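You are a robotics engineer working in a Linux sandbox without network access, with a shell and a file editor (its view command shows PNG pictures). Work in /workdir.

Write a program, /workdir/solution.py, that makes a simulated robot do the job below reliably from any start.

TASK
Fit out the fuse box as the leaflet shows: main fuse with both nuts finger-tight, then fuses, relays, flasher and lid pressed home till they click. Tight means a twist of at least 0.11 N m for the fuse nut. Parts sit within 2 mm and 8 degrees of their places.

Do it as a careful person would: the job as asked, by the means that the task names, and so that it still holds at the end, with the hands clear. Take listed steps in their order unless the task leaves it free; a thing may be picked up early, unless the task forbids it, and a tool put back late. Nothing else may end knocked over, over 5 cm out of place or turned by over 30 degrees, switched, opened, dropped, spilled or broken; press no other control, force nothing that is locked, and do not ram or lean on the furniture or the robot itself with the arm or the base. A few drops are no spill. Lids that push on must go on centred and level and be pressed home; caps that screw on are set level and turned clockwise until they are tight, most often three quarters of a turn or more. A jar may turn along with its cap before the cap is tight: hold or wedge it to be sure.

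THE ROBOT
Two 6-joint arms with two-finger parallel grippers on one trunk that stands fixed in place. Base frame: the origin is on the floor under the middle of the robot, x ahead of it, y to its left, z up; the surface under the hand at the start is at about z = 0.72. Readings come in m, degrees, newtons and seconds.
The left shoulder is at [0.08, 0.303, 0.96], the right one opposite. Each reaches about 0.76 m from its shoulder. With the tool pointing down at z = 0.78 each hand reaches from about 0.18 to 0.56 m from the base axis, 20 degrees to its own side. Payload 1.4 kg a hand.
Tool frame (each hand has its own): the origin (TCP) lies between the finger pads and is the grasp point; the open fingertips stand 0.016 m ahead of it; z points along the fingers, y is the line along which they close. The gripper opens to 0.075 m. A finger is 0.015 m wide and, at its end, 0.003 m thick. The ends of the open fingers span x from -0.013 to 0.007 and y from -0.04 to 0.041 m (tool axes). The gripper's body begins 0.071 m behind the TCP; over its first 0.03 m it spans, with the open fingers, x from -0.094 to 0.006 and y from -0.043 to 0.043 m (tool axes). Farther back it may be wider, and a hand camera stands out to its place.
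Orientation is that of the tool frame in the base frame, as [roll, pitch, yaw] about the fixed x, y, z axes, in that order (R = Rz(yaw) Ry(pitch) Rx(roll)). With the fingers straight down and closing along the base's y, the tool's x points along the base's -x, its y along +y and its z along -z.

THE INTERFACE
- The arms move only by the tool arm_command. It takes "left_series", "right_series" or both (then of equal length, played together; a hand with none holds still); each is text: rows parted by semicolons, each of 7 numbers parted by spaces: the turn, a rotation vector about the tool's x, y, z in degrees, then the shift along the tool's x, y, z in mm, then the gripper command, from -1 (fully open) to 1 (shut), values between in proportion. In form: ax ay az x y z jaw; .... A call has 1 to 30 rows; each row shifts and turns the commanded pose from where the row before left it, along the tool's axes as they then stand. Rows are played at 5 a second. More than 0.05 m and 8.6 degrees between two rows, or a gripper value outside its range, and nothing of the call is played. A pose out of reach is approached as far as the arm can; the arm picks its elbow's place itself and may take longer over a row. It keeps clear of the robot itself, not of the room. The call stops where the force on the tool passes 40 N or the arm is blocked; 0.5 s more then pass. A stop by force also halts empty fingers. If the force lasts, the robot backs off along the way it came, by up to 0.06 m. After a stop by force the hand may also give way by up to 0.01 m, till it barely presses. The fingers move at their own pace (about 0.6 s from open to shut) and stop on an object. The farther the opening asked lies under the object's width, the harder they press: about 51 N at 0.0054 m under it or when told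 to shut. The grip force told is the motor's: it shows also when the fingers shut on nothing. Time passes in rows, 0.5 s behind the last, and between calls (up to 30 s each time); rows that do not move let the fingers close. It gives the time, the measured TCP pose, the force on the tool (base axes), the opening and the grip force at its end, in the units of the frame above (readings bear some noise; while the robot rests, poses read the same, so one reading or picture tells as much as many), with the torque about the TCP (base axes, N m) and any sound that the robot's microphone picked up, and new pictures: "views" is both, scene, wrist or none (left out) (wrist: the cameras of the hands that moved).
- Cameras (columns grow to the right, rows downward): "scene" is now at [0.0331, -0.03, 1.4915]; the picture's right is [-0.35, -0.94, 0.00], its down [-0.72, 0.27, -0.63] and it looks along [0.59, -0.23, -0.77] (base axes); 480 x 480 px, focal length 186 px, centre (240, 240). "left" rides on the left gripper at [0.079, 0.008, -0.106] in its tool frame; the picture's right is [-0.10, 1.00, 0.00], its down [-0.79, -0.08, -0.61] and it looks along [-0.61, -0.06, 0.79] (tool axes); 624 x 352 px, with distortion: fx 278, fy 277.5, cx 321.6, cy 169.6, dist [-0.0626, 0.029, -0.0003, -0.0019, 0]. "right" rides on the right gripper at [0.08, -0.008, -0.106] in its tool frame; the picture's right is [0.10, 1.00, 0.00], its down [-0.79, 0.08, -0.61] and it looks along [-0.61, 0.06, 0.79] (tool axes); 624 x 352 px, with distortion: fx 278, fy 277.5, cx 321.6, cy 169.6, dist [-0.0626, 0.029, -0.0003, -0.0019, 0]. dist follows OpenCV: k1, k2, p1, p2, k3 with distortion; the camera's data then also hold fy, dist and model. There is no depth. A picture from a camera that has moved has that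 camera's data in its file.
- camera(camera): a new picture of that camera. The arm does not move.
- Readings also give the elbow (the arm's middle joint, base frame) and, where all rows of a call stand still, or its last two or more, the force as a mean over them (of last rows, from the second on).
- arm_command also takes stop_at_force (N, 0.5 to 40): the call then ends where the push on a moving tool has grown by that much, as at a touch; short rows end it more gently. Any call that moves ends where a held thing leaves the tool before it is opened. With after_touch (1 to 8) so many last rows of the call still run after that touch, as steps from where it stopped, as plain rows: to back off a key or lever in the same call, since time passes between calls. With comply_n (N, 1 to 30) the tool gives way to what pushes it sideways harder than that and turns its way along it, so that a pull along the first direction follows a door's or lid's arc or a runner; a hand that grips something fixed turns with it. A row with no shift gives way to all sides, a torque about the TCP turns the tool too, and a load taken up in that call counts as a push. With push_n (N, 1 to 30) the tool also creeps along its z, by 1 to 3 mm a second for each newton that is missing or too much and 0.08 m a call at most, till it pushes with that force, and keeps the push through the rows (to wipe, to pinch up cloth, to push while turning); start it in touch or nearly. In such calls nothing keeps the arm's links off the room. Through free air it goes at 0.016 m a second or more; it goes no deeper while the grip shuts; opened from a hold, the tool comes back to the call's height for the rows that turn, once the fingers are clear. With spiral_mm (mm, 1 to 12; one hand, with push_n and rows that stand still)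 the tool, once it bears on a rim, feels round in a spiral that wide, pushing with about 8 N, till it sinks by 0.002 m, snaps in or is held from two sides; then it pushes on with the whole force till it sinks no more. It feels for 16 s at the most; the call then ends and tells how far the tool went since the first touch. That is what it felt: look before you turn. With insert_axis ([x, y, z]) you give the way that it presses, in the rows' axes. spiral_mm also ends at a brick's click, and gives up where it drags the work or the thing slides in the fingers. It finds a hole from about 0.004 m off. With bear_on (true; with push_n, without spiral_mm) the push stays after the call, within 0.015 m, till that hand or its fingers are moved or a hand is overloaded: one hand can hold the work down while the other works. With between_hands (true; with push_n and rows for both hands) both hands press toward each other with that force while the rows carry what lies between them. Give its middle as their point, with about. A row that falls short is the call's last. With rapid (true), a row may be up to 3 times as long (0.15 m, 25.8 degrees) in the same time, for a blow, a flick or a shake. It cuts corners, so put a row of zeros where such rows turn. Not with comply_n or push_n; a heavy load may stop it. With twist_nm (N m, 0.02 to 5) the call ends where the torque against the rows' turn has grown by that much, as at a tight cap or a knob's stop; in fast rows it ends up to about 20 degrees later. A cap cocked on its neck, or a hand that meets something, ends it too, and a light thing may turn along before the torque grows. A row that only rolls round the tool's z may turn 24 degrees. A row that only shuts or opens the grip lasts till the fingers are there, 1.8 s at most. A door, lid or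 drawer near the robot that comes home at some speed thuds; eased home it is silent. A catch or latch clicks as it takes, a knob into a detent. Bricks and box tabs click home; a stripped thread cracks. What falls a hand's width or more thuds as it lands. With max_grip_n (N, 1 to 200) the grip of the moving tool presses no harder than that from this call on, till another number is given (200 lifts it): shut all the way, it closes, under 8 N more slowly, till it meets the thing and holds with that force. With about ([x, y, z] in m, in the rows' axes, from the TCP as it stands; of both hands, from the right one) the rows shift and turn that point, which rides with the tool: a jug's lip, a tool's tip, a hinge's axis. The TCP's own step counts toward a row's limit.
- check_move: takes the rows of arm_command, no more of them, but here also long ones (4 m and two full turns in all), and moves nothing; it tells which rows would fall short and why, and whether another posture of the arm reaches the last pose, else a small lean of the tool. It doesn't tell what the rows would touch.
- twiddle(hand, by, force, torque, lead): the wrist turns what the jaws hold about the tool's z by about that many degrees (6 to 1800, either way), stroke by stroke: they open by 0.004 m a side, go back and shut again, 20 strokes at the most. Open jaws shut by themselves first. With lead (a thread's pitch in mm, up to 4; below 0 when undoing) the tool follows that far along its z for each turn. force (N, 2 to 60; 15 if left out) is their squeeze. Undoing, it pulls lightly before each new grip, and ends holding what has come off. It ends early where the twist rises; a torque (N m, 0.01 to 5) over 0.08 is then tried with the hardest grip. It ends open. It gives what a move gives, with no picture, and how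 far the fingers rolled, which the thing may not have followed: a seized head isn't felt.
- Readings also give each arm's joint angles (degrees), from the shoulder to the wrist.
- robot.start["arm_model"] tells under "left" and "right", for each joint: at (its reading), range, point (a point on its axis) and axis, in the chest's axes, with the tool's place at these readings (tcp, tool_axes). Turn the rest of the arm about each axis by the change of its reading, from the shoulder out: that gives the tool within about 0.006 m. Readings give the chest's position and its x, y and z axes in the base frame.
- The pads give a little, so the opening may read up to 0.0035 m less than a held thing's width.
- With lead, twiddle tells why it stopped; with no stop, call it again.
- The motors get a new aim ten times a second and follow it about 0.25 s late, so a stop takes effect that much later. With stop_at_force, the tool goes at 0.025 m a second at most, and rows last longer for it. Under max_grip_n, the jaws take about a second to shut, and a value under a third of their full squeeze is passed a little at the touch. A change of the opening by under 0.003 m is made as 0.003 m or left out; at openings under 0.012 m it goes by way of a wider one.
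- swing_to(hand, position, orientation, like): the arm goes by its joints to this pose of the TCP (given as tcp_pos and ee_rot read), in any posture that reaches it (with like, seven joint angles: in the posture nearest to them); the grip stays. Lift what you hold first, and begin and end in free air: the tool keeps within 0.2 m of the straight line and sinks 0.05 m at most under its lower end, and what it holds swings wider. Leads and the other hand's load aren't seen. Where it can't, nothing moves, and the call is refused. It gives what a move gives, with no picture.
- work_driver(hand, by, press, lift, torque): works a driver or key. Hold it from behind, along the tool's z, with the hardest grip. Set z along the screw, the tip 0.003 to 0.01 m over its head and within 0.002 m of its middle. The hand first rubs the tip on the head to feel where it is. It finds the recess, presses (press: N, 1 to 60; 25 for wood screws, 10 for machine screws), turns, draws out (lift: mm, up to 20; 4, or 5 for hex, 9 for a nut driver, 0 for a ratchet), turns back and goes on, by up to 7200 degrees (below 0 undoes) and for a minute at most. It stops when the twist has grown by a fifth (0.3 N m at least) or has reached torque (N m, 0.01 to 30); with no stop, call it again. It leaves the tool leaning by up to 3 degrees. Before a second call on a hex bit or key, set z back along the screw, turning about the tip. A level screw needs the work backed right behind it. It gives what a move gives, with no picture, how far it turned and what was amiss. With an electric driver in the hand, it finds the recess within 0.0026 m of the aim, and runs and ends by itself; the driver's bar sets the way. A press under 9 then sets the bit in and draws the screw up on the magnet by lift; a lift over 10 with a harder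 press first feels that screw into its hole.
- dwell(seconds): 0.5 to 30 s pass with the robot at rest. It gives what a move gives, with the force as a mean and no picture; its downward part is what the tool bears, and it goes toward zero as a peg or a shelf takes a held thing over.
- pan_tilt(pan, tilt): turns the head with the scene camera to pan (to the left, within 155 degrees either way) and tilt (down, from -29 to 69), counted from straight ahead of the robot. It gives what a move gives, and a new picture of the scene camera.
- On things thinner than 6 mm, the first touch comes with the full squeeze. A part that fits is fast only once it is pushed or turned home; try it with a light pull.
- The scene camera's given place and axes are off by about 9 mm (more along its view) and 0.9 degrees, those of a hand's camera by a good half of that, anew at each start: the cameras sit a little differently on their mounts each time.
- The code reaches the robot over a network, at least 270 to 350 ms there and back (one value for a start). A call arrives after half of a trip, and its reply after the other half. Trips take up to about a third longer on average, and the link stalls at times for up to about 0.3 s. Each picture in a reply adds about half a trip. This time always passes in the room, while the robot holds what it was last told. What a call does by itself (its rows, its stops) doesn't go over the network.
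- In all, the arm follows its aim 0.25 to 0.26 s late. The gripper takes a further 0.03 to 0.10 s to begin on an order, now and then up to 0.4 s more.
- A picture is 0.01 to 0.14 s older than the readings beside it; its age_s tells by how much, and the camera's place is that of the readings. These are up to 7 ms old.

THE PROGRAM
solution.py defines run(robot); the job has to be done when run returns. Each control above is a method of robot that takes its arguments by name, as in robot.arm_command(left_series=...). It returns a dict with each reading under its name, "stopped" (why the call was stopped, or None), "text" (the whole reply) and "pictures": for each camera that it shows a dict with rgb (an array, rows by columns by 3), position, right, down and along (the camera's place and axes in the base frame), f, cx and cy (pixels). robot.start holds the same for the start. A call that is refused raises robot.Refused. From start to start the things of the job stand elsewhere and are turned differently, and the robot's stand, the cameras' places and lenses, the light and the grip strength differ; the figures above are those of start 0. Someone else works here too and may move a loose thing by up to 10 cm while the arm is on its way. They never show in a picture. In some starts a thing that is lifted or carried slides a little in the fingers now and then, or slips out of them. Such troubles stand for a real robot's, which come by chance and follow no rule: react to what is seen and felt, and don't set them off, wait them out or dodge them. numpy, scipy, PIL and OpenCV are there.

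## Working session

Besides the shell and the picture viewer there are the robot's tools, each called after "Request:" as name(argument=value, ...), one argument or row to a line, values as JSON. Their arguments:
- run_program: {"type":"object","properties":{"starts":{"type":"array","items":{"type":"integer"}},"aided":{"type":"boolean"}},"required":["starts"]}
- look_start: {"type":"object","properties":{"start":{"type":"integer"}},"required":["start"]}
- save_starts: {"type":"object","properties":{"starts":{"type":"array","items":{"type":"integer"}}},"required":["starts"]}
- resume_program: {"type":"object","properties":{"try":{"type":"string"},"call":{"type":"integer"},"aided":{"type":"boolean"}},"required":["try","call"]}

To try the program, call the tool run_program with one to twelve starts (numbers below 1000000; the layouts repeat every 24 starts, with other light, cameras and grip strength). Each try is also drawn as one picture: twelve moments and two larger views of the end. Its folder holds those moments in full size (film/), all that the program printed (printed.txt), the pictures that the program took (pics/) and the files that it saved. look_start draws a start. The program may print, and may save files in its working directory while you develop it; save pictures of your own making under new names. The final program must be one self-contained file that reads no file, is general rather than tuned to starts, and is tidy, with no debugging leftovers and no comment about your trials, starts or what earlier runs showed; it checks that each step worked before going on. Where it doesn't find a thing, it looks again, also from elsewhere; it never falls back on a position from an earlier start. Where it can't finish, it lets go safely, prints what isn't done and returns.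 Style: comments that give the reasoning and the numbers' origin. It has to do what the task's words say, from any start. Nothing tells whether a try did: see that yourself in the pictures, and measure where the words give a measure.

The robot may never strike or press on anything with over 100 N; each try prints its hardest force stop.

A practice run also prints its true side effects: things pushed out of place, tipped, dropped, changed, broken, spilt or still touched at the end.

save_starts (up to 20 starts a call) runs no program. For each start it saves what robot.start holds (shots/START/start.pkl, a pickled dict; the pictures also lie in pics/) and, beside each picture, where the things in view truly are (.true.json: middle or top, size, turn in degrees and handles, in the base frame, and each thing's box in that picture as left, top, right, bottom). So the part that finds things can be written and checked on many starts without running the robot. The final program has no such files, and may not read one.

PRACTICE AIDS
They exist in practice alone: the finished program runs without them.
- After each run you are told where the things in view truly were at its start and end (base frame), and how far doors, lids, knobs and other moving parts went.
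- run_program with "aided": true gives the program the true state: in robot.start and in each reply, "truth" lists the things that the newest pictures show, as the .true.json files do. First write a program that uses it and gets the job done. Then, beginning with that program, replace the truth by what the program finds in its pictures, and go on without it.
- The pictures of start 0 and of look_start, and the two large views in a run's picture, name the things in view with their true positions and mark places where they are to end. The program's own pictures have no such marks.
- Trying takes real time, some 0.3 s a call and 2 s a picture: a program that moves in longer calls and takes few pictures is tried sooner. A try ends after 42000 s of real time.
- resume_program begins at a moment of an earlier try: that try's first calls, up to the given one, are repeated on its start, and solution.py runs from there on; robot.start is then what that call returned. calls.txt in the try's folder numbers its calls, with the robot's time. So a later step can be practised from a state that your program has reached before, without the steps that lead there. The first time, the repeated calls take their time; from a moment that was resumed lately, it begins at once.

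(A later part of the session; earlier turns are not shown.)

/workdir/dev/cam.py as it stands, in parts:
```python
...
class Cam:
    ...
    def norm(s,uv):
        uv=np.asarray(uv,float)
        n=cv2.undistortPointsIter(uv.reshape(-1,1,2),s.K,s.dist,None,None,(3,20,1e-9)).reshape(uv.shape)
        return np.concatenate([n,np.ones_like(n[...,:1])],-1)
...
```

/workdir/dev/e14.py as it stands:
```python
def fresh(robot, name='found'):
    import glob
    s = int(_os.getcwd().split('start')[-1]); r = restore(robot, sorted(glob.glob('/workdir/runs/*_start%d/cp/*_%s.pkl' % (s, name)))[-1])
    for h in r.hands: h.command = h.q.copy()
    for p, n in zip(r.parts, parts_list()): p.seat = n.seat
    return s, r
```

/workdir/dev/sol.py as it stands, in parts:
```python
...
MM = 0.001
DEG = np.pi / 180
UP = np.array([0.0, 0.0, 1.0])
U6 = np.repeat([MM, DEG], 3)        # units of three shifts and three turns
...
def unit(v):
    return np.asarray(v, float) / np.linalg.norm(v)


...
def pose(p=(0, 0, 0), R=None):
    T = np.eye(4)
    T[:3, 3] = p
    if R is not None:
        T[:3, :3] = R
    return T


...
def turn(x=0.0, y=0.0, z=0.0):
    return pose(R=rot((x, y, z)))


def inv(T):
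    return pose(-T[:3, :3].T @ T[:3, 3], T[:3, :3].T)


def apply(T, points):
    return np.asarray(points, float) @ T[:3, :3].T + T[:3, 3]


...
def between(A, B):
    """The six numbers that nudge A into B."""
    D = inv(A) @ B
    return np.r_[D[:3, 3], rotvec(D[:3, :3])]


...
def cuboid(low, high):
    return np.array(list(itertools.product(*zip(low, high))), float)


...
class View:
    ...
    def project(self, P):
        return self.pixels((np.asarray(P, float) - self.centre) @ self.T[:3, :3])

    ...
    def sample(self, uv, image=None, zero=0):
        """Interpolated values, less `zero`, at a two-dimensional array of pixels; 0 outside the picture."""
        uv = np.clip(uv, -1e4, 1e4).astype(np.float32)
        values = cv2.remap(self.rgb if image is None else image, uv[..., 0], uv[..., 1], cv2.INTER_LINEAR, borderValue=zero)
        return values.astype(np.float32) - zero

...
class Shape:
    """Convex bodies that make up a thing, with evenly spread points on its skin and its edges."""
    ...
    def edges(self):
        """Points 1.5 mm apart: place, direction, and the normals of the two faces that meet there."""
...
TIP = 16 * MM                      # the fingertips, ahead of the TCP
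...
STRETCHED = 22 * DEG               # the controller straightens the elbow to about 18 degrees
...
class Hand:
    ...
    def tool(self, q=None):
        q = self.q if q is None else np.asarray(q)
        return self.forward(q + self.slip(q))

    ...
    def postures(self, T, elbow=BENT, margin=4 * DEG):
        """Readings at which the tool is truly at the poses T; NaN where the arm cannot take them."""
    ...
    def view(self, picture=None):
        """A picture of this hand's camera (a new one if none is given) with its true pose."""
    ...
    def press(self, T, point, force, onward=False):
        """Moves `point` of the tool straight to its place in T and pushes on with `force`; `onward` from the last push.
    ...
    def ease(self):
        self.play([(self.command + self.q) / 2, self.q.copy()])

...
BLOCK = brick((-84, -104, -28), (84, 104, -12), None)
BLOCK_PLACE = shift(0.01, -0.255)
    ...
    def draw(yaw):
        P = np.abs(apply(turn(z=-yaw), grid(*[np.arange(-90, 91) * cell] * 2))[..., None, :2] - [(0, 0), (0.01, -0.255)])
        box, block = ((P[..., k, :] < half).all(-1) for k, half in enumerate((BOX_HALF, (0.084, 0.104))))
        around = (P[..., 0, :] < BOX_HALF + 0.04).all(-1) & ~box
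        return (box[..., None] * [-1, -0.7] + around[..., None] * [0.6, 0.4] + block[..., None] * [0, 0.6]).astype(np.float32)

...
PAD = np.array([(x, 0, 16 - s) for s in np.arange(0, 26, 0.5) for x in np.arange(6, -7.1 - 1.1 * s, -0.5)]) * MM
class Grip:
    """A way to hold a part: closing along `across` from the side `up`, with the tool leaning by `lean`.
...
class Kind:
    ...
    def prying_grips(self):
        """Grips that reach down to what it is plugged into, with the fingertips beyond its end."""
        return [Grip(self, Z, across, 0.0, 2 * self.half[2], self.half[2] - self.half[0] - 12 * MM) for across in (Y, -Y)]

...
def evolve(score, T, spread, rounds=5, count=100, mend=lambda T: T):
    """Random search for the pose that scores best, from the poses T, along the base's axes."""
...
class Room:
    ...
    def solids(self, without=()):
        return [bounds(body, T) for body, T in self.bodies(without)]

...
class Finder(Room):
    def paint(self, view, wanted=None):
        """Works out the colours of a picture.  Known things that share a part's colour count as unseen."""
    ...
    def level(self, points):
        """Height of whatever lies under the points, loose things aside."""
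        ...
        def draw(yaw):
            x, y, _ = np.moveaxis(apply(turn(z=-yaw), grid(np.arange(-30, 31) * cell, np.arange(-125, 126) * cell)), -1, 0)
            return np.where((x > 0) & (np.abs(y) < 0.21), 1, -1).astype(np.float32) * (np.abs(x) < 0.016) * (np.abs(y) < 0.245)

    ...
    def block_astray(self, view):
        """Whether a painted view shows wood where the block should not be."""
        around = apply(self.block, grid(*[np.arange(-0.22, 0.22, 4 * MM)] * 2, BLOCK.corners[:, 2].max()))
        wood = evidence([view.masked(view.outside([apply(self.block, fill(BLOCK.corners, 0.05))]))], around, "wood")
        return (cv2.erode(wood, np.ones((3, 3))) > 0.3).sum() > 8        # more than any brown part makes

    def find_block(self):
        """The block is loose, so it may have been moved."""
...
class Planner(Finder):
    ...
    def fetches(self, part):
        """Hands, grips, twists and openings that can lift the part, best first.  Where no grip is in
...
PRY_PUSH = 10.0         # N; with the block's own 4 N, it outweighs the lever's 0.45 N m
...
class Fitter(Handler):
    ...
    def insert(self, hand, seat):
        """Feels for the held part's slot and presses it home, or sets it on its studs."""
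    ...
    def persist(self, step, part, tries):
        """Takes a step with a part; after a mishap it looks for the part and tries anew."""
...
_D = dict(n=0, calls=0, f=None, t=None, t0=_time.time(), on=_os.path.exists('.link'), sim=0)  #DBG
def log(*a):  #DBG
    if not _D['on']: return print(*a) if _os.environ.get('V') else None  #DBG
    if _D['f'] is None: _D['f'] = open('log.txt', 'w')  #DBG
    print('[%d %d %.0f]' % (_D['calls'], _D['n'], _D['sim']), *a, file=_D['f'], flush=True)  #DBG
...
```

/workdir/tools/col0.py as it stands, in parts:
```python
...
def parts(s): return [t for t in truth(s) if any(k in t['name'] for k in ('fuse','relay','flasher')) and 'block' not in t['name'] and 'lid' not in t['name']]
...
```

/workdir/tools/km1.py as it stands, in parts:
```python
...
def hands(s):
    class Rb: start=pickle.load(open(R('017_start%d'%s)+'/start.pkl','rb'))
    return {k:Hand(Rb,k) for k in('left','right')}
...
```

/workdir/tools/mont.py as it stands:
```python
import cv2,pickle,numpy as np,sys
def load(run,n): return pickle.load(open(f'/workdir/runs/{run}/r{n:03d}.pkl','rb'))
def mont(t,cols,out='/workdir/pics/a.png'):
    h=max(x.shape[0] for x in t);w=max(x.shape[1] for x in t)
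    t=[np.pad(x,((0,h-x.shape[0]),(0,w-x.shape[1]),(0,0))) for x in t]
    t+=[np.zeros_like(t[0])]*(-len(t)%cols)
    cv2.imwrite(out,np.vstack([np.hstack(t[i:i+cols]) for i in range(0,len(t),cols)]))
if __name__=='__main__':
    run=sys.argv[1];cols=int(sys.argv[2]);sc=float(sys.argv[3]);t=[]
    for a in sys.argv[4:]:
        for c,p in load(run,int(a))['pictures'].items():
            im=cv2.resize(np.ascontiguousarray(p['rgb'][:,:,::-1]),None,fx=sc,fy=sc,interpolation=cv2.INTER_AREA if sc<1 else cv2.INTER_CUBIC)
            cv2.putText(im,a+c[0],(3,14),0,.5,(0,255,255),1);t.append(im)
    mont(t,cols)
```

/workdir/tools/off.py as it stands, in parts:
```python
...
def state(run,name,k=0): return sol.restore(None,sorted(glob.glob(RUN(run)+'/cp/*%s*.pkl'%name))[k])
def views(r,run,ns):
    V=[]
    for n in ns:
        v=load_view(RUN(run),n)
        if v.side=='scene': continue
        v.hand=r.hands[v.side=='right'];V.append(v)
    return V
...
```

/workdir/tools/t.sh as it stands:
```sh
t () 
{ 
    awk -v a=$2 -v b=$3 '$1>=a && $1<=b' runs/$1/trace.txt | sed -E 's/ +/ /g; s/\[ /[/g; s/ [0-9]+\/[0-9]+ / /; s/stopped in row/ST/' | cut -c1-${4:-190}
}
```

View /workdir/pics/a.png

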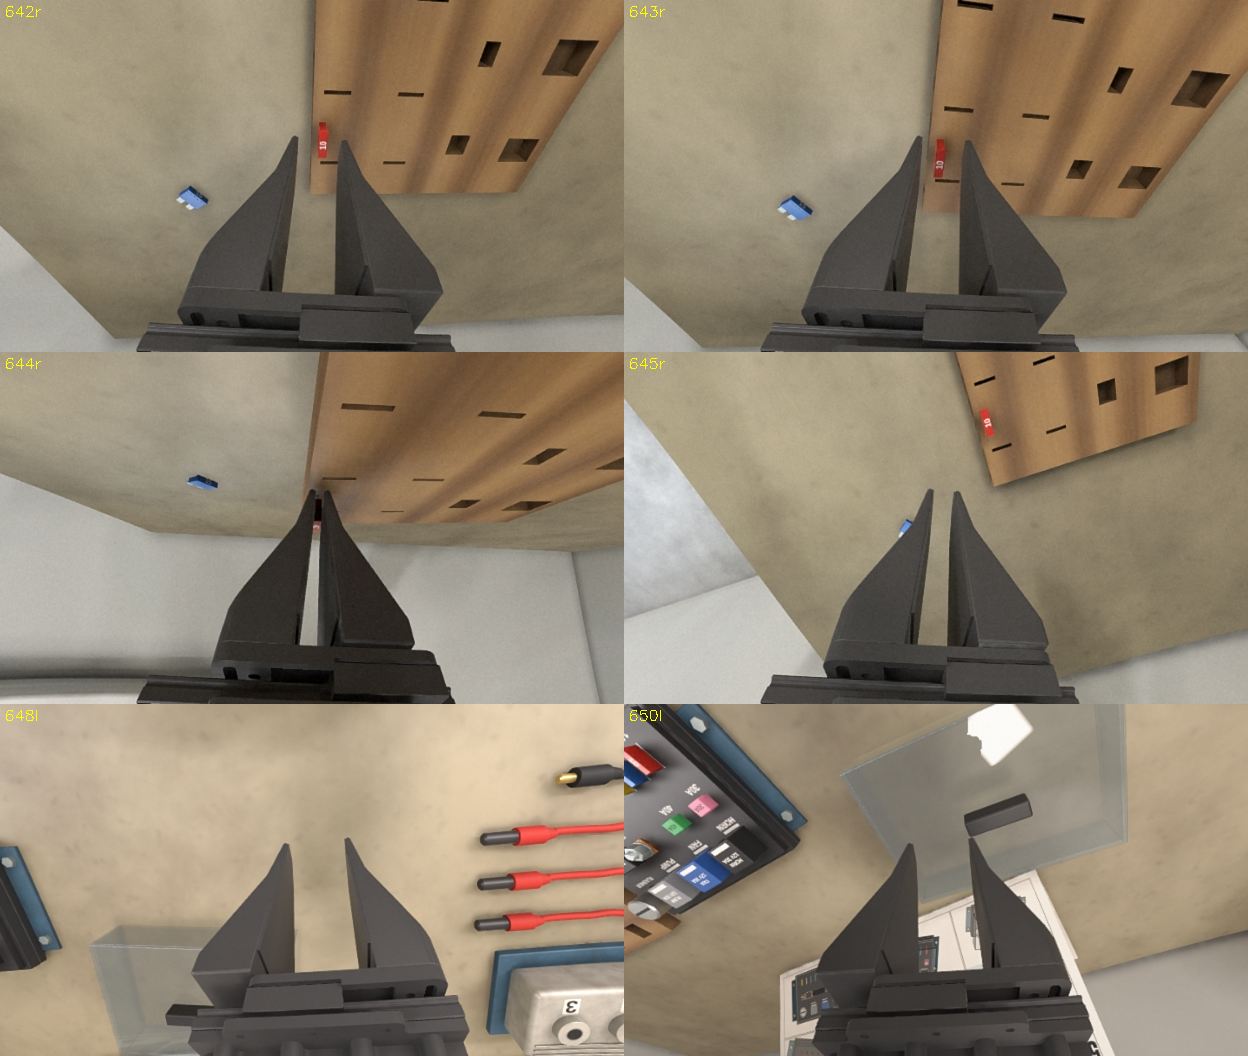

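```bash
cd /workdir && grep -n "checkpoint trouble" runs/048_start47/log.txt | tail -8; cat > /tmp/c.py <<'E'
import sys;sys.path.insert(0,'/workdir/tools')
from off import *
run='048_start47'
ims=[]
for k,n in ((-7,644),(-5,799),(-4,808),(-3,895),(-1,908)):
    r=state(run,'trouble',k); v=views(r,run,[n])[0]; r.paint(v); print(n,r.block_astray(v),between(r.box@BLOCK_PLACE,r.block)/U6)
    im=np.ascontiguousarray(v.rgb[:,:,::-1]); 
    for p in v.project(apply(r.block,Shape([BLOCK],False).edges[0])): cv2.circle(im,tuple(np.clip(p,-1e4,1e4).astype(int)),0,(255,255,0))
    w=(v.colours['wood']>170).astype(np.uint8); cv2.drawContours(im,cv2.findContours(w,cv2.RETR_LIST,1)[0],-1,(255,0,255)); ims.append(im)
mont(ims,2)
E
python3 /tmp/c.py; grep "locate" runs/048_start47/log.txt | grep " 799 \| 808 \| 895 \| 908 " | cut -c1-150
```

```text
1431:[2529 614 5326] checkpoint trouble
1496:[2668 644 5605] checkpoint trouble
1651:[2956 764 6223] checkpoint trouble
1709:[3074 799 6464] checkpoint trouble
1726:[3121 808 6579] checkpoint trouble
1884:[3409 895 7169] checkpoint trouble
1901:[3448 902 7247] checkpoint trouble
1914:[3473 908 7303] checkpoint trouble
644 True [0. 0. 0. 0. 0. 0.]
799 True [165.15 242.64  -0.01   0.02  -0.01 -72.79]
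808 True [187.26 250.69  -0.1   -0.12   0.03  64.71]
895 True [184.65 251.97  -0.07  -0.1    0.1   65.06]
908 True [185.09 250.39  -0.03  -0.04   0.05  64.22]
[3074 799 6464] locate 30 A fuse of slot 5 0.93 shown 1.00 True [ 1.58 -0.19 -0.04] [0.03 0.03 1.37]
[3121 808 6579] locate 30 A fuse of slot 5 0.92 shown 1.00 True [ 0.52 -0.82  0.06] [-0.03 -0.01 -0.82]
[3409 895 7169] locate lid 0.81 shown 1.00 True [ 0.09 -0.19  0.01] [ 0.4  -0.49  0.26]
[3473 908 7303] locate lid 0.79 shown 1.00 True [ 0.31 -1.24  0.08] [ 0.46 -0.21  0.19]
```

View /workdir/pics/a.png

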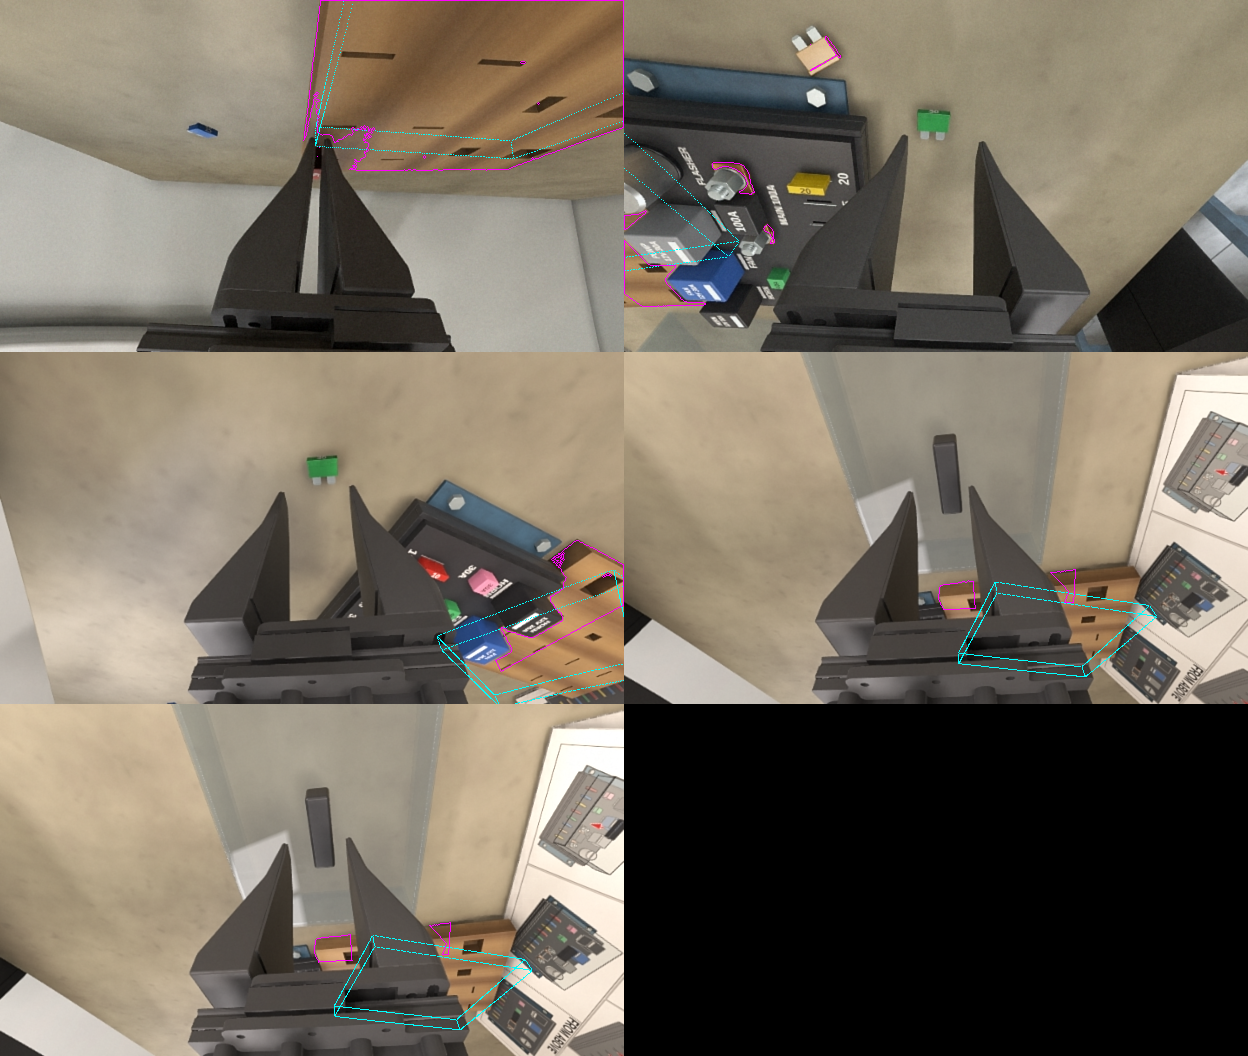

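View /workdir/runs/048_start47/film.png

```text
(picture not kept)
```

```bash
cd /workdir && cat src/s3k_kinds.py; cat > /tmp/c.py <<'E'
import sys;sys.path.insert(0,'/workdir/tools')
from off import *
run='048_start47'
r=state(run,'trouble',-7); p=r.parts[12]; print(p.T, r.level(p.T[:3,3]), p.source)
ims=[]
for ns in (range(32,82),range(645,709)):
    V=views(r,run,ns)
    for v in V: r.paint(v)
    S=sorted([v for v in V if (v.centre-p.T[:3,3])@v.T[:3,2]<0 and v.sample(v.project(p.T[None,None,:3,3]+cuboid((-.01,-.01,-.01),(.01,.01,.01))),v.free).mean()>.9],key=lambda v:np.linalg.norm(v.centre-p.T[:3,3]))[:12]
    T=evolve(functools.partial(agreement,Shape(p.kind.shape.solids[:1]),views=S),p.T[None],np.array([5,5,5,10,10,10])*U6,10)
    print(T[:3,3]/MM,T[2,:3])
    S.sort(key=lambda v:unit(v.centre-T[:3,3])[2])
    ims+=[draw(v,[(p.kind.shape,T)],None,50,4,str(v.n)) for v in S[:6]]
for n in (709,710,711,712,713,716,720,725,730,740,750,760): ims.append(cv2.resize(np.ascontiguousarray(views(r,run,[n])[0].rgb[:,136:488,::-1]),(200,200)))
mont(ims,6)
E
python3 /tmp/c.py
```

```text
# ---------------------------------------------------------------- the parts
# A part's frame has its origin in the middle of its body; when it is fitted, its axes are the box's,
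# and its head points up.  Sizes were measured with the hand cameras.

X, Y, Z = np.eye(3)
# The flat of a finger near its tip, in the tool frame.
PAD = np.array([(x, 0, 16 - s) for s in np.arange(0, 26, 0.5) for x in np.arange(6, -7.1 - 1.1 * s, -0.5)]) * MM


class Grip:
    """A way to hold a part: closing along `across` from the side `up`, with the tool leaning by `lean`.

    The fingers reach `depth` under the part's face.  They are centred on it, or else they leave
    `out` of its head free for the other hand.  `G` is the tool's pose in the part's frame.
    """

    def __init__(self, kind, up, across, lean, depth, out=None):
        if kind.name == "main" and abs(across[1]) > 0.5:
            depth = min(depth, 9 * MM)                                      # clear of the holes in its tabs
        self.touch = depth > np.ptp(kind.body.corners @ up) - 0.5 * MM      # the fingertips go down to the bench
        self.up, self.lean, self.depth, self.out = up, lean, depth, out
        corners = kind.shape.corners if abs(across[2]) > 0.5 else kind.body.corners
        low, high = (corners @ across).min(), (corners @ across).max()
        self.width = high - low
        R = rot((0, -lean, 0))
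        pad = PAD @ R.T
        sunk = depth - pad[:, 2].max()
        touching = pad[pad[:, 2] + sunk > 0, 0]
        along = -max(touching.mean(), touching.max() - 12.5 * MM) if out is None else kind.half[2] - out - touching.max()
        face = pose(up * (kind.body.corners @ up).max() + across * (low + high) / 2, np.array([np.cross(up, across), across, -up]).T)
        self.G = face @ pose((along, 0, sunk), R)
        self.cost = abs(lean) / (30 * DEG) + 3 * (1 - depth / kind.deepest(up)) + 0.7 * abs(across[2])


class Kind:
    """A sort of part.

    ups    directions that can point up when it lies, one of each set that looks alike
    depth  how far below its head the fingers hold it when they fit it (mm)
    entry  how far above its seat it first meets the box (mm)
    turns  how many turns about its z fit its seat
    """

    def __init__(self, name, solids, ups, depth, entry, turns=2):
        self.name, self.shape, self.ups = name, Shape(solids, name == "flasher"), np.array(ups, float)
        self.body, self.colour = solids[0], solids[0].colour
        self.opaque = Shape(solids[:1], False) if name == "lid" else self.shape
        self.half = self.body.corners.max(0)
        self.thinnest = 2 * self.half.min() - 3.5 * MM        # the least opening of fingers that hold it: the pads give
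        self.depth, self.entry = depth * MM, entry * MM
        self.hover = 42 * MM if name == "lid" else self.entry + 12 * MM        # the lid has to clear the relays
        self.foot = self.shape.low * Z
        self.turns = np.array([turn(z=2 * np.pi * k / turns) for k in range(turns)])
        self.flat = name in ("nut", "main", "lid")        # fitted as it lies; the others lie on their side

    def resting(self, up, x, y, yaw, level):
        """Poses on a level surface; `yaw` is the heading of the head, or else of the part's x."""
        ahead = X if abs(up[2]) > 0.5 else unit(Z - up[2] * up)
        R = Rotation.from_rotvec(np.multiply.outer(yaw, UP)).as_matrix() @ np.array([ahead, np.cross(up, ahead), up])
        corners = self.body.corners if self.name == "blade" else self.shape.corners
        return poses(np.stack(np.broadcast_arrays(x, y, level - (corners @ up).min()), -1), R)

    def up(self, T):
        """The direction of the part that points up at the pose T."""
        if self.name == "flasher" and abs(T[2, 2]) < 0.7:
            return unit(T[2, :3] * (1, 1, 0))
        normals = self.body.planes[:, :3]
        return normals[(normals @ T[2, :3]).argmax()].round(6)

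    def acrosses(self, up):
        """The directions along which the fingers can close, coming from `up`."""
        if abs(up[2]) < 0.5:
            lines = [np.cross(Z, up), Z]
        elif self.name == "nut":
            lines = [rot((0, 0, k * 60 * DEG)) @ Y for k in range(3)]
        else:
            lines = [Y, X]
        if self.name == "main" and up[2] < 0.5:        # its tabs are in the way
            lines = lines[1:]
        return [sign * line for line in lines for sign in (1, -1)]

    def deepest(self, up):
        """How deep the fingers go for a part that lies on the bench."""
        height = np.ptp(self.shape.corners @ up)
        return self.depth if up[2] > 0.5 else height if height < 8 * MM else min(height - 2 * MM, 21 * MM)

    def top_grips(self):
        """Grips for fitting it."""
        return [Grip(self, Z, across, lean * DEG, self.depth) for across in self.acrosses(Z) for lean in (0, 10, 20, 30, 40, 48, -15, -30)]

    def offering_grips(self, up):
        """Grips that leave its head free for the other hand."""
        out = min(self.depth + 2.5 * MM, 1.22 * self.half[2])
        if up[2] < -0.5:
            return [Grip(self, up, Y, -30 * DEG, 2 * self.half[2] - out)]        # the hands cannot face each other squarely
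        return [Grip(self, up, np.cross(Z, up), lean * DEG, self.deepest(up), out) for lean in (0, -15, -30, 12)]

    def prying_grips(self):
        """Grips that reach down to what it is plugged into, with the fingertips beyond its end."""
        return [Grip(self, Z, across, 0.0, 2 * self.half[2], self.half[2] - self.half[0] - 12 * MM) for across in (Y, -Y)]

    def any_grips(self, up):
        """Grips for moving it."""
        return [Grip(self, up, across, lean * DEG, self.deepest(up) * share)
                for across in self.acrosses(up) for lean in (0, 15, 30, 40, 50, -20, -37) for share in (1.0, 0.7)]


def centred(size, colour, at=(0, 0, 0)):
    return brick(np.array(at) - np.array(size) / 2, np.array(at) + np.array(size) / 2, colour)


def blade(colour):
    pins = [centred((5.2, 0.7, 6.5), "neutral", (x, 0, -9.4)) for x in (-4.65, 4.65)]
    return Kind("blade", [centred((19.1, 5.1, 12.3), colour)] + pins, [Y, X, Z], 7, 6.5)


def cartridge(colour):
    return Kind("cartridge", [centred((12, 14, 22), colour)], [X, Y, Z], 6, 12.5)


def relay(colour):
    pins = [centred((0.8, 6.3, 11), "warm", (8.4, 0, -18))]
    pins += [centred((6.3, 0.8, 11), "warm", (x, y, -18)) for x, y in ((0, 8.4), (0, -8.4), (-8.0, 0))]
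    return Kind("relay", [centred((28, 28, 25), colour)] + pins, [-Y, -Z, Z], 11, 11, turns=1)


KINDS = {**{colour + " blade": blade(colour) for colour in ("red", "blue", "yellow", "green", "warm")},
         **{colour + " cartridge": cartridge(colour) for colour in ("pink", "green")},
         **{colour + " relay": relay(colour) for colour in ("neutral", "blue")},
         "flasher": Kind("flasher", [prism(14, -10, 13, "neutral"), prism(14, -13, -10, "black")]
                         + [centred((6.3, 0.8, 11), "warm", (0, y, -18.5)) for y in (-5, 5)], [Y, -Z, Z], 11, 11),
         "nut": Kind("nut", [prism(7.5, -5, 5, "neutral", 6)], [Z, Y], 10, 14.2, turns=24),
         "main": Kind("main", [centred((18, 26, 12), "neutral")] + [centred((16, 21, 1.5), "warm", (0, y, -5.25)) for y in (-23.5, 23.5)],
                      [Z, -Z, X], 12, 16),
         "lid": Kind("lid", [centred((14.5, 50, 14), "dark"), brick((-71, -98.5, -52), (71, 98.5, -7), None)], [Z], 11.5, 5.5)}


class Part:
    """One part of the job.  `seat` is its pose in the box frame when it is fitted."""

    def __init__(self, name, kind, x, y, z, black=None):
        self.name, self.kind, self.seat = name, KINDS[kind], shift(x * MM, y * MM, z * MM)
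        self.black = black      # what tells it from a grey or black part of like shape
        self.T = self.source = None        # where it was last seen, and where it was last lifted from
        self.turned = 0.0       # how far a nut has been screwed on
        self.fitted = self.done = self.doubted = False


def parts_list():
    """The parts in the order of the leaflet."""
    blades = [("10 A", "red"), ("15 A", "blue"), ("20 A", "yellow"), ("10 A", "red"),
              ("30 A", "green"), ("15 A", "blue"), ("5 A", "warm"), ("20 A", "yellow")]
    return [Part("main fuse", "main", 0.5, -43, 9.3), Part("left nut", "nut", 0.5, -18, 9.8), Part("right nut", "nut", 0.5, -68, 9.8),
            Part("30 A cartridge", "pink cartridge", 0.6, 74, -1.5), Part("40 A cartridge", "green cartridge", 0.6, 36, -1.5),
            Part("horn relay", "neutral relay", 43.5, 70.1, 12.5, True), Part("fan relay", "blue relay", 43.5, 23.1, 12.5),
            Part("pump relay", "neutral relay", 43.5, -23.9, 12.5, False), Part("flasher", "flasher", 43.5, -70, 13, False),
            *[Part("%s fuse of slot %d" % (rating, k + 1), colour + " blade", -43.4, 70 - 20 * k, 6.15)
              for k, (rating, colour) in enumerate(blades)],
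            Part("lid", "lid", 0, 0, 46.5)]
[[ 0.26  0.96 -0.07  0.48]
 [-0.97  0.26 -0.03 -0.37]
 [-0.01  0.08  1.    0.74]
 [ 0.    0.    0.    1.  ]] 0.7361626643002341 [[ 0.26  0.96 -0.07  0.48]
 [-0.97  0.26 -0.03 -0.37]
 [-0.01  0.08  1.    0.74]
 [ 0.    0.    0.    1.  ]]Traceback (most recent call last):
  File "/tmp/c.py", line 10, in <module>
    T=evolve(functools.partial(agreement,Shape(p.kind.shape.solids[:1]),views=S),p.T[None],np.array([5,5,5,10,10,10])*U6,10)
                                         ~~~~~^^^^^^^^^^^^^^^^^^^^^^^^^
TypeError: Shape.__init__() missing 1 required positional argument: 'shiny'
```

```bash
cd /workdir && sed -i 's/solids\[:1\])/solids[:1],False)/; s/print(p.T, r.level.*$/pass/' /tmp/c.py && python3 /tmp/c.py
```

```text
[ 478.7  -373.43  743.5 ] [0.07 0.02 1.  ]
[ 468.04 -370.84  746.61] [0.01 0.   1.  ]
```

View /workdir/pics/a.png

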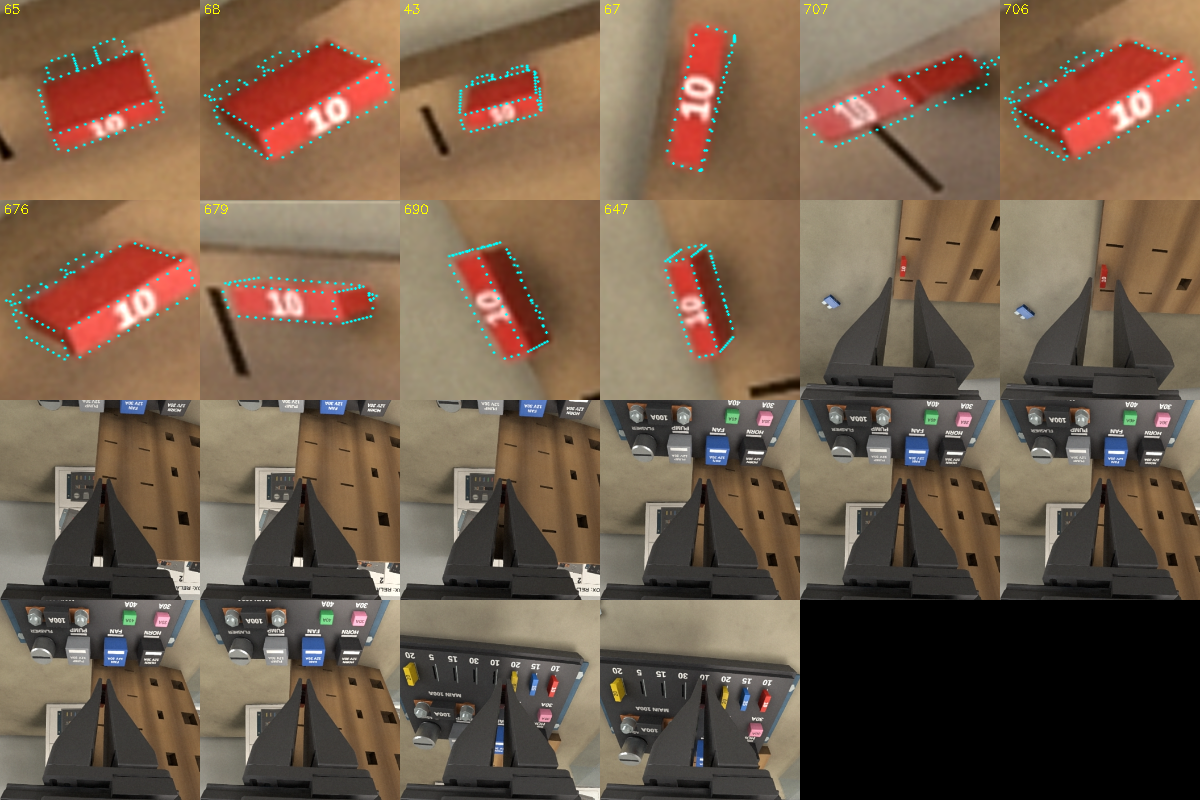

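```bash
cd /workdir && source tools/t.sh; awk '$1>=2880 && $1<=2950' runs/048_start47/trace.txt | sed 's/send r tip//; s/q \[[^]]*\]//' | tr -s ' ' | cut -d' ' -f1,2,4- | cut -c1-120 | awk 'NR<14 || NR%3==0'; tools/l 048_start47 2872 2956 'box|cand|print|faces' 130
```

```text
2880 6066.1 [ 469.14 -367.77 744.9 ] F [0.4 0. 0.7] M [ 0. -0.02 0.01] op 0.0209 0.1 
2881 6067.3 [ 469.18 -368.19 745.02] F [ 0.4 -0.5 0.6] M [-0.01 0.01 -0.04] op 0.0209 0.0 
2882 6069.0 [ 469.09 -368.19 745.14] F [ 0.09 -0.26 0.42] M [-0.04 0.05 -0.12] op 0.0041 53.9 
2883 6071.5 [ 458.73 -370.22 773.9 ] F [-0.3 -0.3 -3.3] M [-0.09 0.1 0. ] op 0.0041 53.8 
2884 6077.0 [523.06 -47.77 861.16] F [ 1.9 -3.6 21.3] M [ 0.18 -0.9 -0.25] op 0.0039 54.0 
2885 6078.2 rebase r tip [529.33 -48.39 868.68] F [0.5 0. 4.5] M [ 0.13 -0.09 -0.05] op 0.0041 54.1 
2886 6079.2 [529.55 -48.54 869.16] F [0.6 0. 2.51] M [ 0.14 -0.06 -0.07] op 0.0041 53.1 
2887 6083.1 [525.22 -46.03 862.3 ] F [-1.2 -7.6 19.8] M [ 0.4 -0.94 -0.24] op 0.0041 54.3 
2888 6084.2 [525.01 -46. 862.26] F [-1.53 -5.72 20.53] M [ 0.19 -0.93 -0.22] op 0.0039 53.8 
2889 6088.6 [522.03 -46.96 858.85] F [ 1.2 -3.4 23.4] M [ 0.02 -0.87 -0.24] op 0.0039 53.8 
2890 6089.8 rebase r tip [527.99 -47.62 866.76] F [0.6 0.4 4.5] M [ 0.13 -0.1 -0.03] op 0.0039 53.9 
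2891 6090.9 [528.21 -47.97 867.12] F [ 0.32 -0.44 2.31] M [-0.02 -0.03 0.02] op 0.0041 54.3 
2892 6093.3 [475.88 -54.7 836.06] F [ 0.3 -1.9 14.5] M [ 0.28 -1.08 -0.06] op 0.0041 54.2 
2894 6097.1 [485.2 -46.83 833.3 ] F [ 0.2 -1.7 16.6] M [ 0.42 -1.2 -0.11] op 0.0041 54.5 
2897 6103.9 [483.88 -46.71 833.32] F [-1.5 -1.9 16.3] M [ 0.31 -1.23 -0.07] op 0.0041 54.3 
2900 6110.9 [482.65 -46.2 833.17] F [-2.6 -3.6 15.9] M [ 0.49 -1.2 -0.15] op 0.0041 54.2 
2903 6117.8 [482.87 -45.75 833.26] F [-1. -3. 16.6] M [ 0.43 -1.26 -0.13] op 0.0041 54.2 
2906 6124.6 [482.55 -45.55 833.45] F [-2.3 -2.6 17.2] M [ 0.45 -1.31 -0.13] op 0.0041 54.3 
2909 6131.4 [482.74 -45.31 833.4 ] F [-1.8 -3.6 16.6] M [ 0.33 -1.2 -0.07] op 0.0041 54.3 
2912 6138.3 [482.61 -44.89 833.36] F [-2.8 -2.7 15.5] M [ 0.44 -1.21 -0.08] op 0.0041 54.3 
2915 6145.2 [482.46 -44.46 833.4 ] F [-2.4 -2.1 16.8] M [ 0.34 -1.25 -0.1 ] op 0.0041 53.7 
2918 6152.0 [482.22 -43.81 833.43] F [-1.8 -3. 16.5] M [ 0.4 -1.22 -0.15] op 0.0041 53.7 
2921 6158.8 [483.94 -45.83 832.28] F [-1.2 -4.1 16.2] M [ 0.53 -1.25 -0.26] op 0.0041 54.4 
2924 6166.6 [406.11 -61.96 760.76] F [-1.7 -0.1 -0.8] M [-0.01 0.02 0.01] op 0.0041 54.3 
2927 6170.9 [421.39 -57.17 768.65] F [ 1.6 0.5 -0.9] M [0.01 0.02 0. ] op 0.0041 54.4 
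2930 6176.7 [417.03 -63.92 764.67] F [-1.3 -0.8 -0.4] M [-0.02 -0.02 0.03] op 0.0041 54.1 
2933 6182.6 [419.29 -54.56 768.49] F [-1.3 0.5 -0.4] M [ 0.03 -0.04 0.01] op 0.0041 53.8 
2936 6188.0 [420.05 -61.07 766.9 ] F [-0.6 0. -0.3] M [-0.03 0.01 0.02] op 0.0041 53.6 
2939 6192.9 [418.97 -59.06 766.77] F [ 0.6 -0.1 0.2] M [-0.01 0.04 0.04] op 0.0041 54.3 
2942 6199.5 [414.92 -61.84 755.45] F [0.89 0.16 2.44] M [ 0. 0.02 -0.02] op 0.0041 54.0 
2945 6204.8 [414.59 -61.61 754.28] F [-0.18 -0.49 8.16] M [ 0.03 -0.07 0. ] op 0.0041 53.7 
2948 6210.3 [414.43 -61.96 752.92] F [ 1.04 0.18 17. ] M [-0.01 -0.17 0. ] op 0.0041 54.8 
[2875 709 6058] locate 10 A#4 0.76 shown 1.00 True [1.59 -1.15 0.11] [0.15 -0.21 0.33]
[2877 709 6062] settled 1 [-0.04 0.76 -0.04] elbow 93
[2878 710 6063] locate 10 A#4 0.84 shown 1.00 True [-0.04 0.95 -0.06] [0.05 -0.29 0.46]
[2881 710 6067] settled 3 [0.36 -0.39 -0.13] elbow 94
[2882 710 6069] shut right 0.0041 0.0051
[2888 712 6084] held right 2.28 [-3.86 -0.39 -0.89]
[2888 712 6084] checkpoint above 10 A#4
[2921 743 6159] settled 30 [-49.5 -9.29 -17.58] elbow 69
[2923 744 6163] at [70.27 -6.78 74.14] [0.75 -16.73 -3.38] [0.73 0.27 -0.43] 
[2923 744 6163] gauge -67.6 [-10.04 -0.18 20.73]
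[2939 758 6193] settled 13 [0.65 -0.56 0.54] elbow 70
[2941 759 6197] at [-6.13 -0.74 -3 ] [-0.25 1.88 -0.33] [1.14 1.14 -0.01] 
[2942 759 6200] pressed 5.0 [0.89 0.16 2.44]
[2944 760 6202] at [-6.03 -0.77 -3.15] [-0.29 1.92 -0.31] [0.22 0.04 1.35] 
[2945 760 6205] pressed 12.0 [-0.18 -0.49 8.16]
[2947 761 6207] at [-5.93 -0.8 -3.25] [-0.35 1.89 -0.38] [-0.45 0.12 3.74] 
[2948 761 6210] pressed 20.0 [1.04 0.18 17 ]
[2950 762 6213] at [-5.97 -0.79 -3.23] [-0.34 1.9 -0.33] [-0.43 0.18 3.63] 
[2951 762 6216] pressed 27.0 [0.57 0.33 23.58]
[2953 763 6218] at [-5.97 -0.8 -3.24] [-0.34 1.89 -0.34] [-0.67 -0.06 5.09] 
[2954 763 6221] pressed 32.0 [-1.52 -0.99 29.22]
[2956 764 6223] at [-6.04 -0.79 -3.29] [-0.42 2.06 -0.29] [-1.97 -1.58 3.18] 
[2956 764 6223] TROUBLE the 10 A#4 did not click 
[2956 764 6223] checkpoint trouble
```

```bash
cd /workdir && cat dev/e14.py dev/e20.py; tools/ed <<'E'
cut('s3k','    def prying_grips','    def any_grips','''    def prying_grips(self):
        """Grips by its ends, right down to what it is plugged into."""
        return [Grip(self, Z, across, 0.0, 2 * self.half[2]) for across in (X, -X)]

''')
cut('s8','        T, pivot = hand.tool(), PAD[0]','        hand.ease()\n        rocked','''        T = hand.tool()
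        side = np.sign(apply(inv(T), self.block[:3, 3])[1])
        pivot = np.array([0, side * (hand.opening / 2 + 3 * MM), TIP])
        for angle in range(0, 57, 8):        # its pins are 6.5 mm long and begin 5.3 mm from the pivot
            hand.press(T @ pose(pivot) @ turn(x=side * angle * DEG) @ pose(-pivot), pivot, -PRY_PUSH * UP, onward=angle > 0)
            log('pry', between(T, hand.tool()) / U6, hand.force, hand.moment, hand.opening); hand.view()  #DBG
''')
E
cat > /tmp/c.py <<'E'
import sys;sys.path.insert(0,'/workdir/tools')
from off import *
r=state('048_start47','found'); p=r.parts[12]; h=r.hands[1]; print(h.limits/DEG)
for c,h,g,t,o in r.fetches(p):
    T=p.T@g.G; side=np.sign(apply(inv(T), r.block[:3, 3])[1]); pv=np.array([0,side*.0125,TIP])
    print(c,h.side,o,g.touch,[ (h.postures(X_,STRETCHED)/DEG).round() for a in (0,30,56) for X_ in [T@pose(pv)@turn(x=side*a*DEG)@pose(-pv)]])
E
python3 /tmp/c.py
```

```text
def fresh(robot, name='found'):
    import glob
    s = int(_os.getcwd().split('start')[-1]); r = restore(robot, sorted(glob.glob('/workdir/runs/*_start%d/cp/*_%s.pkl' % (s, name)))[-1])
    for h in r.hands: h.command = h.q.copy()
    for p, n in zip(r.parts, parts_list()): p.seat = n.seat
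    return s, r

def run(robot):
    s, r = fresh(robot); _D['limit'] = 14 * 60
    try:
        r.find_block(); log('block', between(r.box @ BLOCK_PLACE, r.block) / U6)
        r.persist(r.fit, r.parts[12], 2)
    except _Stop: print('time')
[[-148.  173.]
 [ -88.  118.]
 [   2.  175.]
 [ -88.   88.]
 [   2.  178.]
 [-118.  118.]]
-1.8219146592276436 right 0.035100000000000006 True [array([ -9.,  51.,  84.,  41.,  89., -21.]), array([  3.,  48.,  95.,  28., 119., -10.]), array([ 12.,  56.,  92.,  27., 146.,   1.])]
```

```bash
cd /workdir && cat > dev/e20.py <<'E'

def run(robot):
    s, r = fresh(robot); _D['limit'] = 7 * 60
    for p in r.parts: p.doubted = p.done = False
    try:
        r.persist(r.fit, r.parts[12], 1)
        r.find_block(); log('block', between(r.box @ BLOCK_PLACE, r.block) / U6)
    except _Stop: print('time')
E
tools/build dev/e14.py dev/e20.py
```

```text
(no output)
```

Request:
run_program(
  starts=[47],
)

```text
start 47: the program ran to its end; ended at 306 s after 147 calls; force stops 0; side effects: fb fuse0 is still touched; picture: runs/049_start47/film.png
truly, at the start (base frame, m): main fuse middle [0.301, 0.059, 0.726], turned -132.0 degrees; ten amp fuse middle [0.478, -0.374, 0.739], turned 13.0 degrees; fifteen amp fuse middle [0.396, -0.464, 0.722], turned 49.0 degrees; ten amp fuse middle [0.669, -0.123, 0.722], turned -98.0 degrees; thirty amp fuse middle [0.368, -0.101, 0.722], turned -70.0 degrees; fifteen amp fuse middle [0.276, -0.352, 0.722], turned -159.0 degrees; five amp fuse middle [0.46, -0.199, 0.722], turned 135.0 degrees; twenty amp fuse middle [0.534, -0.159, 0.729], turned -144.0 degrees; horn relay middle [0.29, -0.131, 0.734], turned -68.0 degrees; fan relay middle [0.585, -0.166, 0.734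], turned -179.0 degrees; pump relay middle [0.595, -0.054, 0.734], turned 87.0 degrees; flasher unit middle [0.356, -0.293, 0.734], turned -135.0 degrees; cartridge fuse middle [0.421, -0.359, 0.726], turned 124.0 degrees; cartridge fuse middle [0.716, -0.182, 0.726], turned -158.0 degrees; fuse nut middle [0.554, 0.089, 0.725], turned -52.0 degrees; fuse nut middle [0.298, 0.256, 0.725], turned -174.0 degrees
truly, at the end (base frame, m): main fuse middle [0.301, 0.059, 0.726], turned -132.0 degrees; ten amp fuse middle [0.429, -0.059, 0.757], turned 103.0 degrees; twenty amp fuse middle [0.677, -0.311, 0.722], turned 1.0 degrees; ten amp fuse middle [0.669, -0.123, 0.722], turned -98.0 degrees; thirty amp fuse middle [0.368, -0.101, 0.722], turned -70.0 degrees; five amp fuse middle [0.46, -0.199, 0.722], turned 135.0 degrees; twenty amp fuse middle [0.534, -0.159, 0.729], turned -144.0 degrees; horn relay middle [0.29, -0.131, 0.734], turned -68.0 degrees; fan relay middle [0.585, -0.166, 0.734], turned -179.0 degrees; flasher unit middle [0.356, -0.293, 0.734], turned -135.0 degrees; cartridge fuse middle [0.716, -0.182, 0.726], turned -158.0 degrees; fuse nut middle [0.554, 0.089, 0.725], turned -52.0 degrees; fuse box lid middle [0.522, 0.247, 0.749], turned 97.0 degrees; fuse block middle [0.54, -0.305, 0.728], turned -78.0 degrees; long lead boot middle [0.312, 0.527, 0.728], turned 13.0 degrees; short lead boot middle [0.254, 0.568, 0.728], turned -167.0 degrees
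time
```

```bash
cd /workdir && tools/l 049_start47 0 150 'box|cand|print|faces|settled' 150; grep -h "side effects" -r runs/0*/printed.txt 2>/dev/null | head -2; ls runs/049_start47
```

```text
[0 0 0] restore /workdir/runs/048_start47/cp/0000579.6_found.pkl 0.0
[0 0 0] drift [55.29 23.07 -25.65 0.89 -0.03 69.09]
[0 0 0] drift [-13.33 -44.06 10.03 9.32 -15.52 -35.28]
[0 0 0] PICK 10 A#4 right [0 0 1] [-1 0 0] 0 0 0.0123 0.0351
[5 1 13] locate 10 A#4 0.72 shown 1.00 True [0.57 -0.28 0.04] [0.08 -0.38 2.75]
[8 2 18] locate 10 A#4 0.73 shown 1.00 True [-0.11 0.04 -0.01] [0.01 -0.36 -0.66]
[13 2 28] shut right 0.0181 0.0191
[14 2 30] pry [0.45 0.07 1.97 -0.02 0.11 0 ] [0.06 -0.04 5.01] [0 0.03 0.03] 0.0181
[15 3 33] pry [-0.36 4.07 0.61 7.7 -0.04 -0.43] [3.5 -1.59 7.02] [0.34 0.16 0.11] 0.0181
[16 4 37] pry [0.75 6.81 -0.71 14.86 0.01 -0.51] [3.35 -1.96 7.3 ] [0.42 0.2 0.1 ] 0.0181
[17 5 40] pry [2.14 11.11 -1.39 22.55 0.11 -0.43] [2.93 -1.76 7.11] [0.36 0.17 0.05] 0.0181
[18 6 43] pry [3.37 14.85 -0.03 31.61 1.12 -0.94] [-0.26 0.1 10.98] [0.14 0.08 0.11] 0.0181
[19 7 46] pry [3.21 17.9 0.03 39.68 0.96 -1.09] [0.07 0.38 10.9 ] [0.16 0.05 0.11] 0.0181
[20 8 50] pry [2.79 20.29 0.58 47.4 0.99 -1.12] [-3.3 0.47 11.69] [0.1 0.11 0.07] 0.0181
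[21 9 53] pry [2.83 22.67 1.11 55.31 0.83 -0.99] [-2.58 0.87 10.82] [-0.09 0 0.06] 0.0181
[25 11 61] LAY 10 A#4 [0.32 -0.02 0.73] [-0 -0 1]
[46 15 117] FOUND 10 A#4 0.90 [0.32 -0.03 0.72] [0 1 -0]
[46 15 117] PICK 10 A#4 left [0 1 -0] [1 0 0] 0 0 0.0051 0.0351
[51 16 133] locate 10 A#4 0.91 shown 1.00 True [1.31 0.55 -0.02] [-0.02 0.01 -0.03]
[59 17 145] locate 10 A#4 0.87 shown 1.00 True [-0.2 0.08 -0.01] [-0 0.02 -0.18]
[64 17 154] shut left 0.0178 0.0191
[65 17 157] LAY 10 A#4 [0.32 -0.02 0.72] [0 1 -0]
[73 17 175] PICK 10 A#4 left [0 1 -0] [-1 0 0] 0 0 0.0051 0.0351
[77 18 185] locate 10 A#4 0.93 shown 1.00 True [-1.51 -1.43 0.12] [-0.06 0.01 0.71]
[82 19 193] locate 10 A#4 0.90 shown 1.00 True [0.23 0.39 -0.02] [-0.01 -0.02 -0.22]
[85 19 199] shut left 0.0178 0.0191
[86 19 202] MEET [0.31 -0.02 0.81] [-0.5 -0.72 -0.48] [-0.03 0.57 -0.82] [0 1 0] 0
[92 21 221] held left 8.20 [0.42 -0.68 -0.29]
[99 22 234] held right 4.89 [0.41 1.34 0.16]
[104 22 243] shut right 0.0039 0.0051
[113 24 263] held right 4.33 [-0.49 -0.35 -0.01]
[113 24 263] checkpoint above 10 A#4
[125 33 284] at [-1.59 -4.32 6.71] [-0.14 0.68 0.06] [0.54 0.54 1.06] 
[125 33 284] gauge -0.2 [-2.82 -0.34 15.41]
calls.txt
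cp
film
film.png
h
log.txt
pics
printed.txt
s
solution.py
trace.txt
v
```

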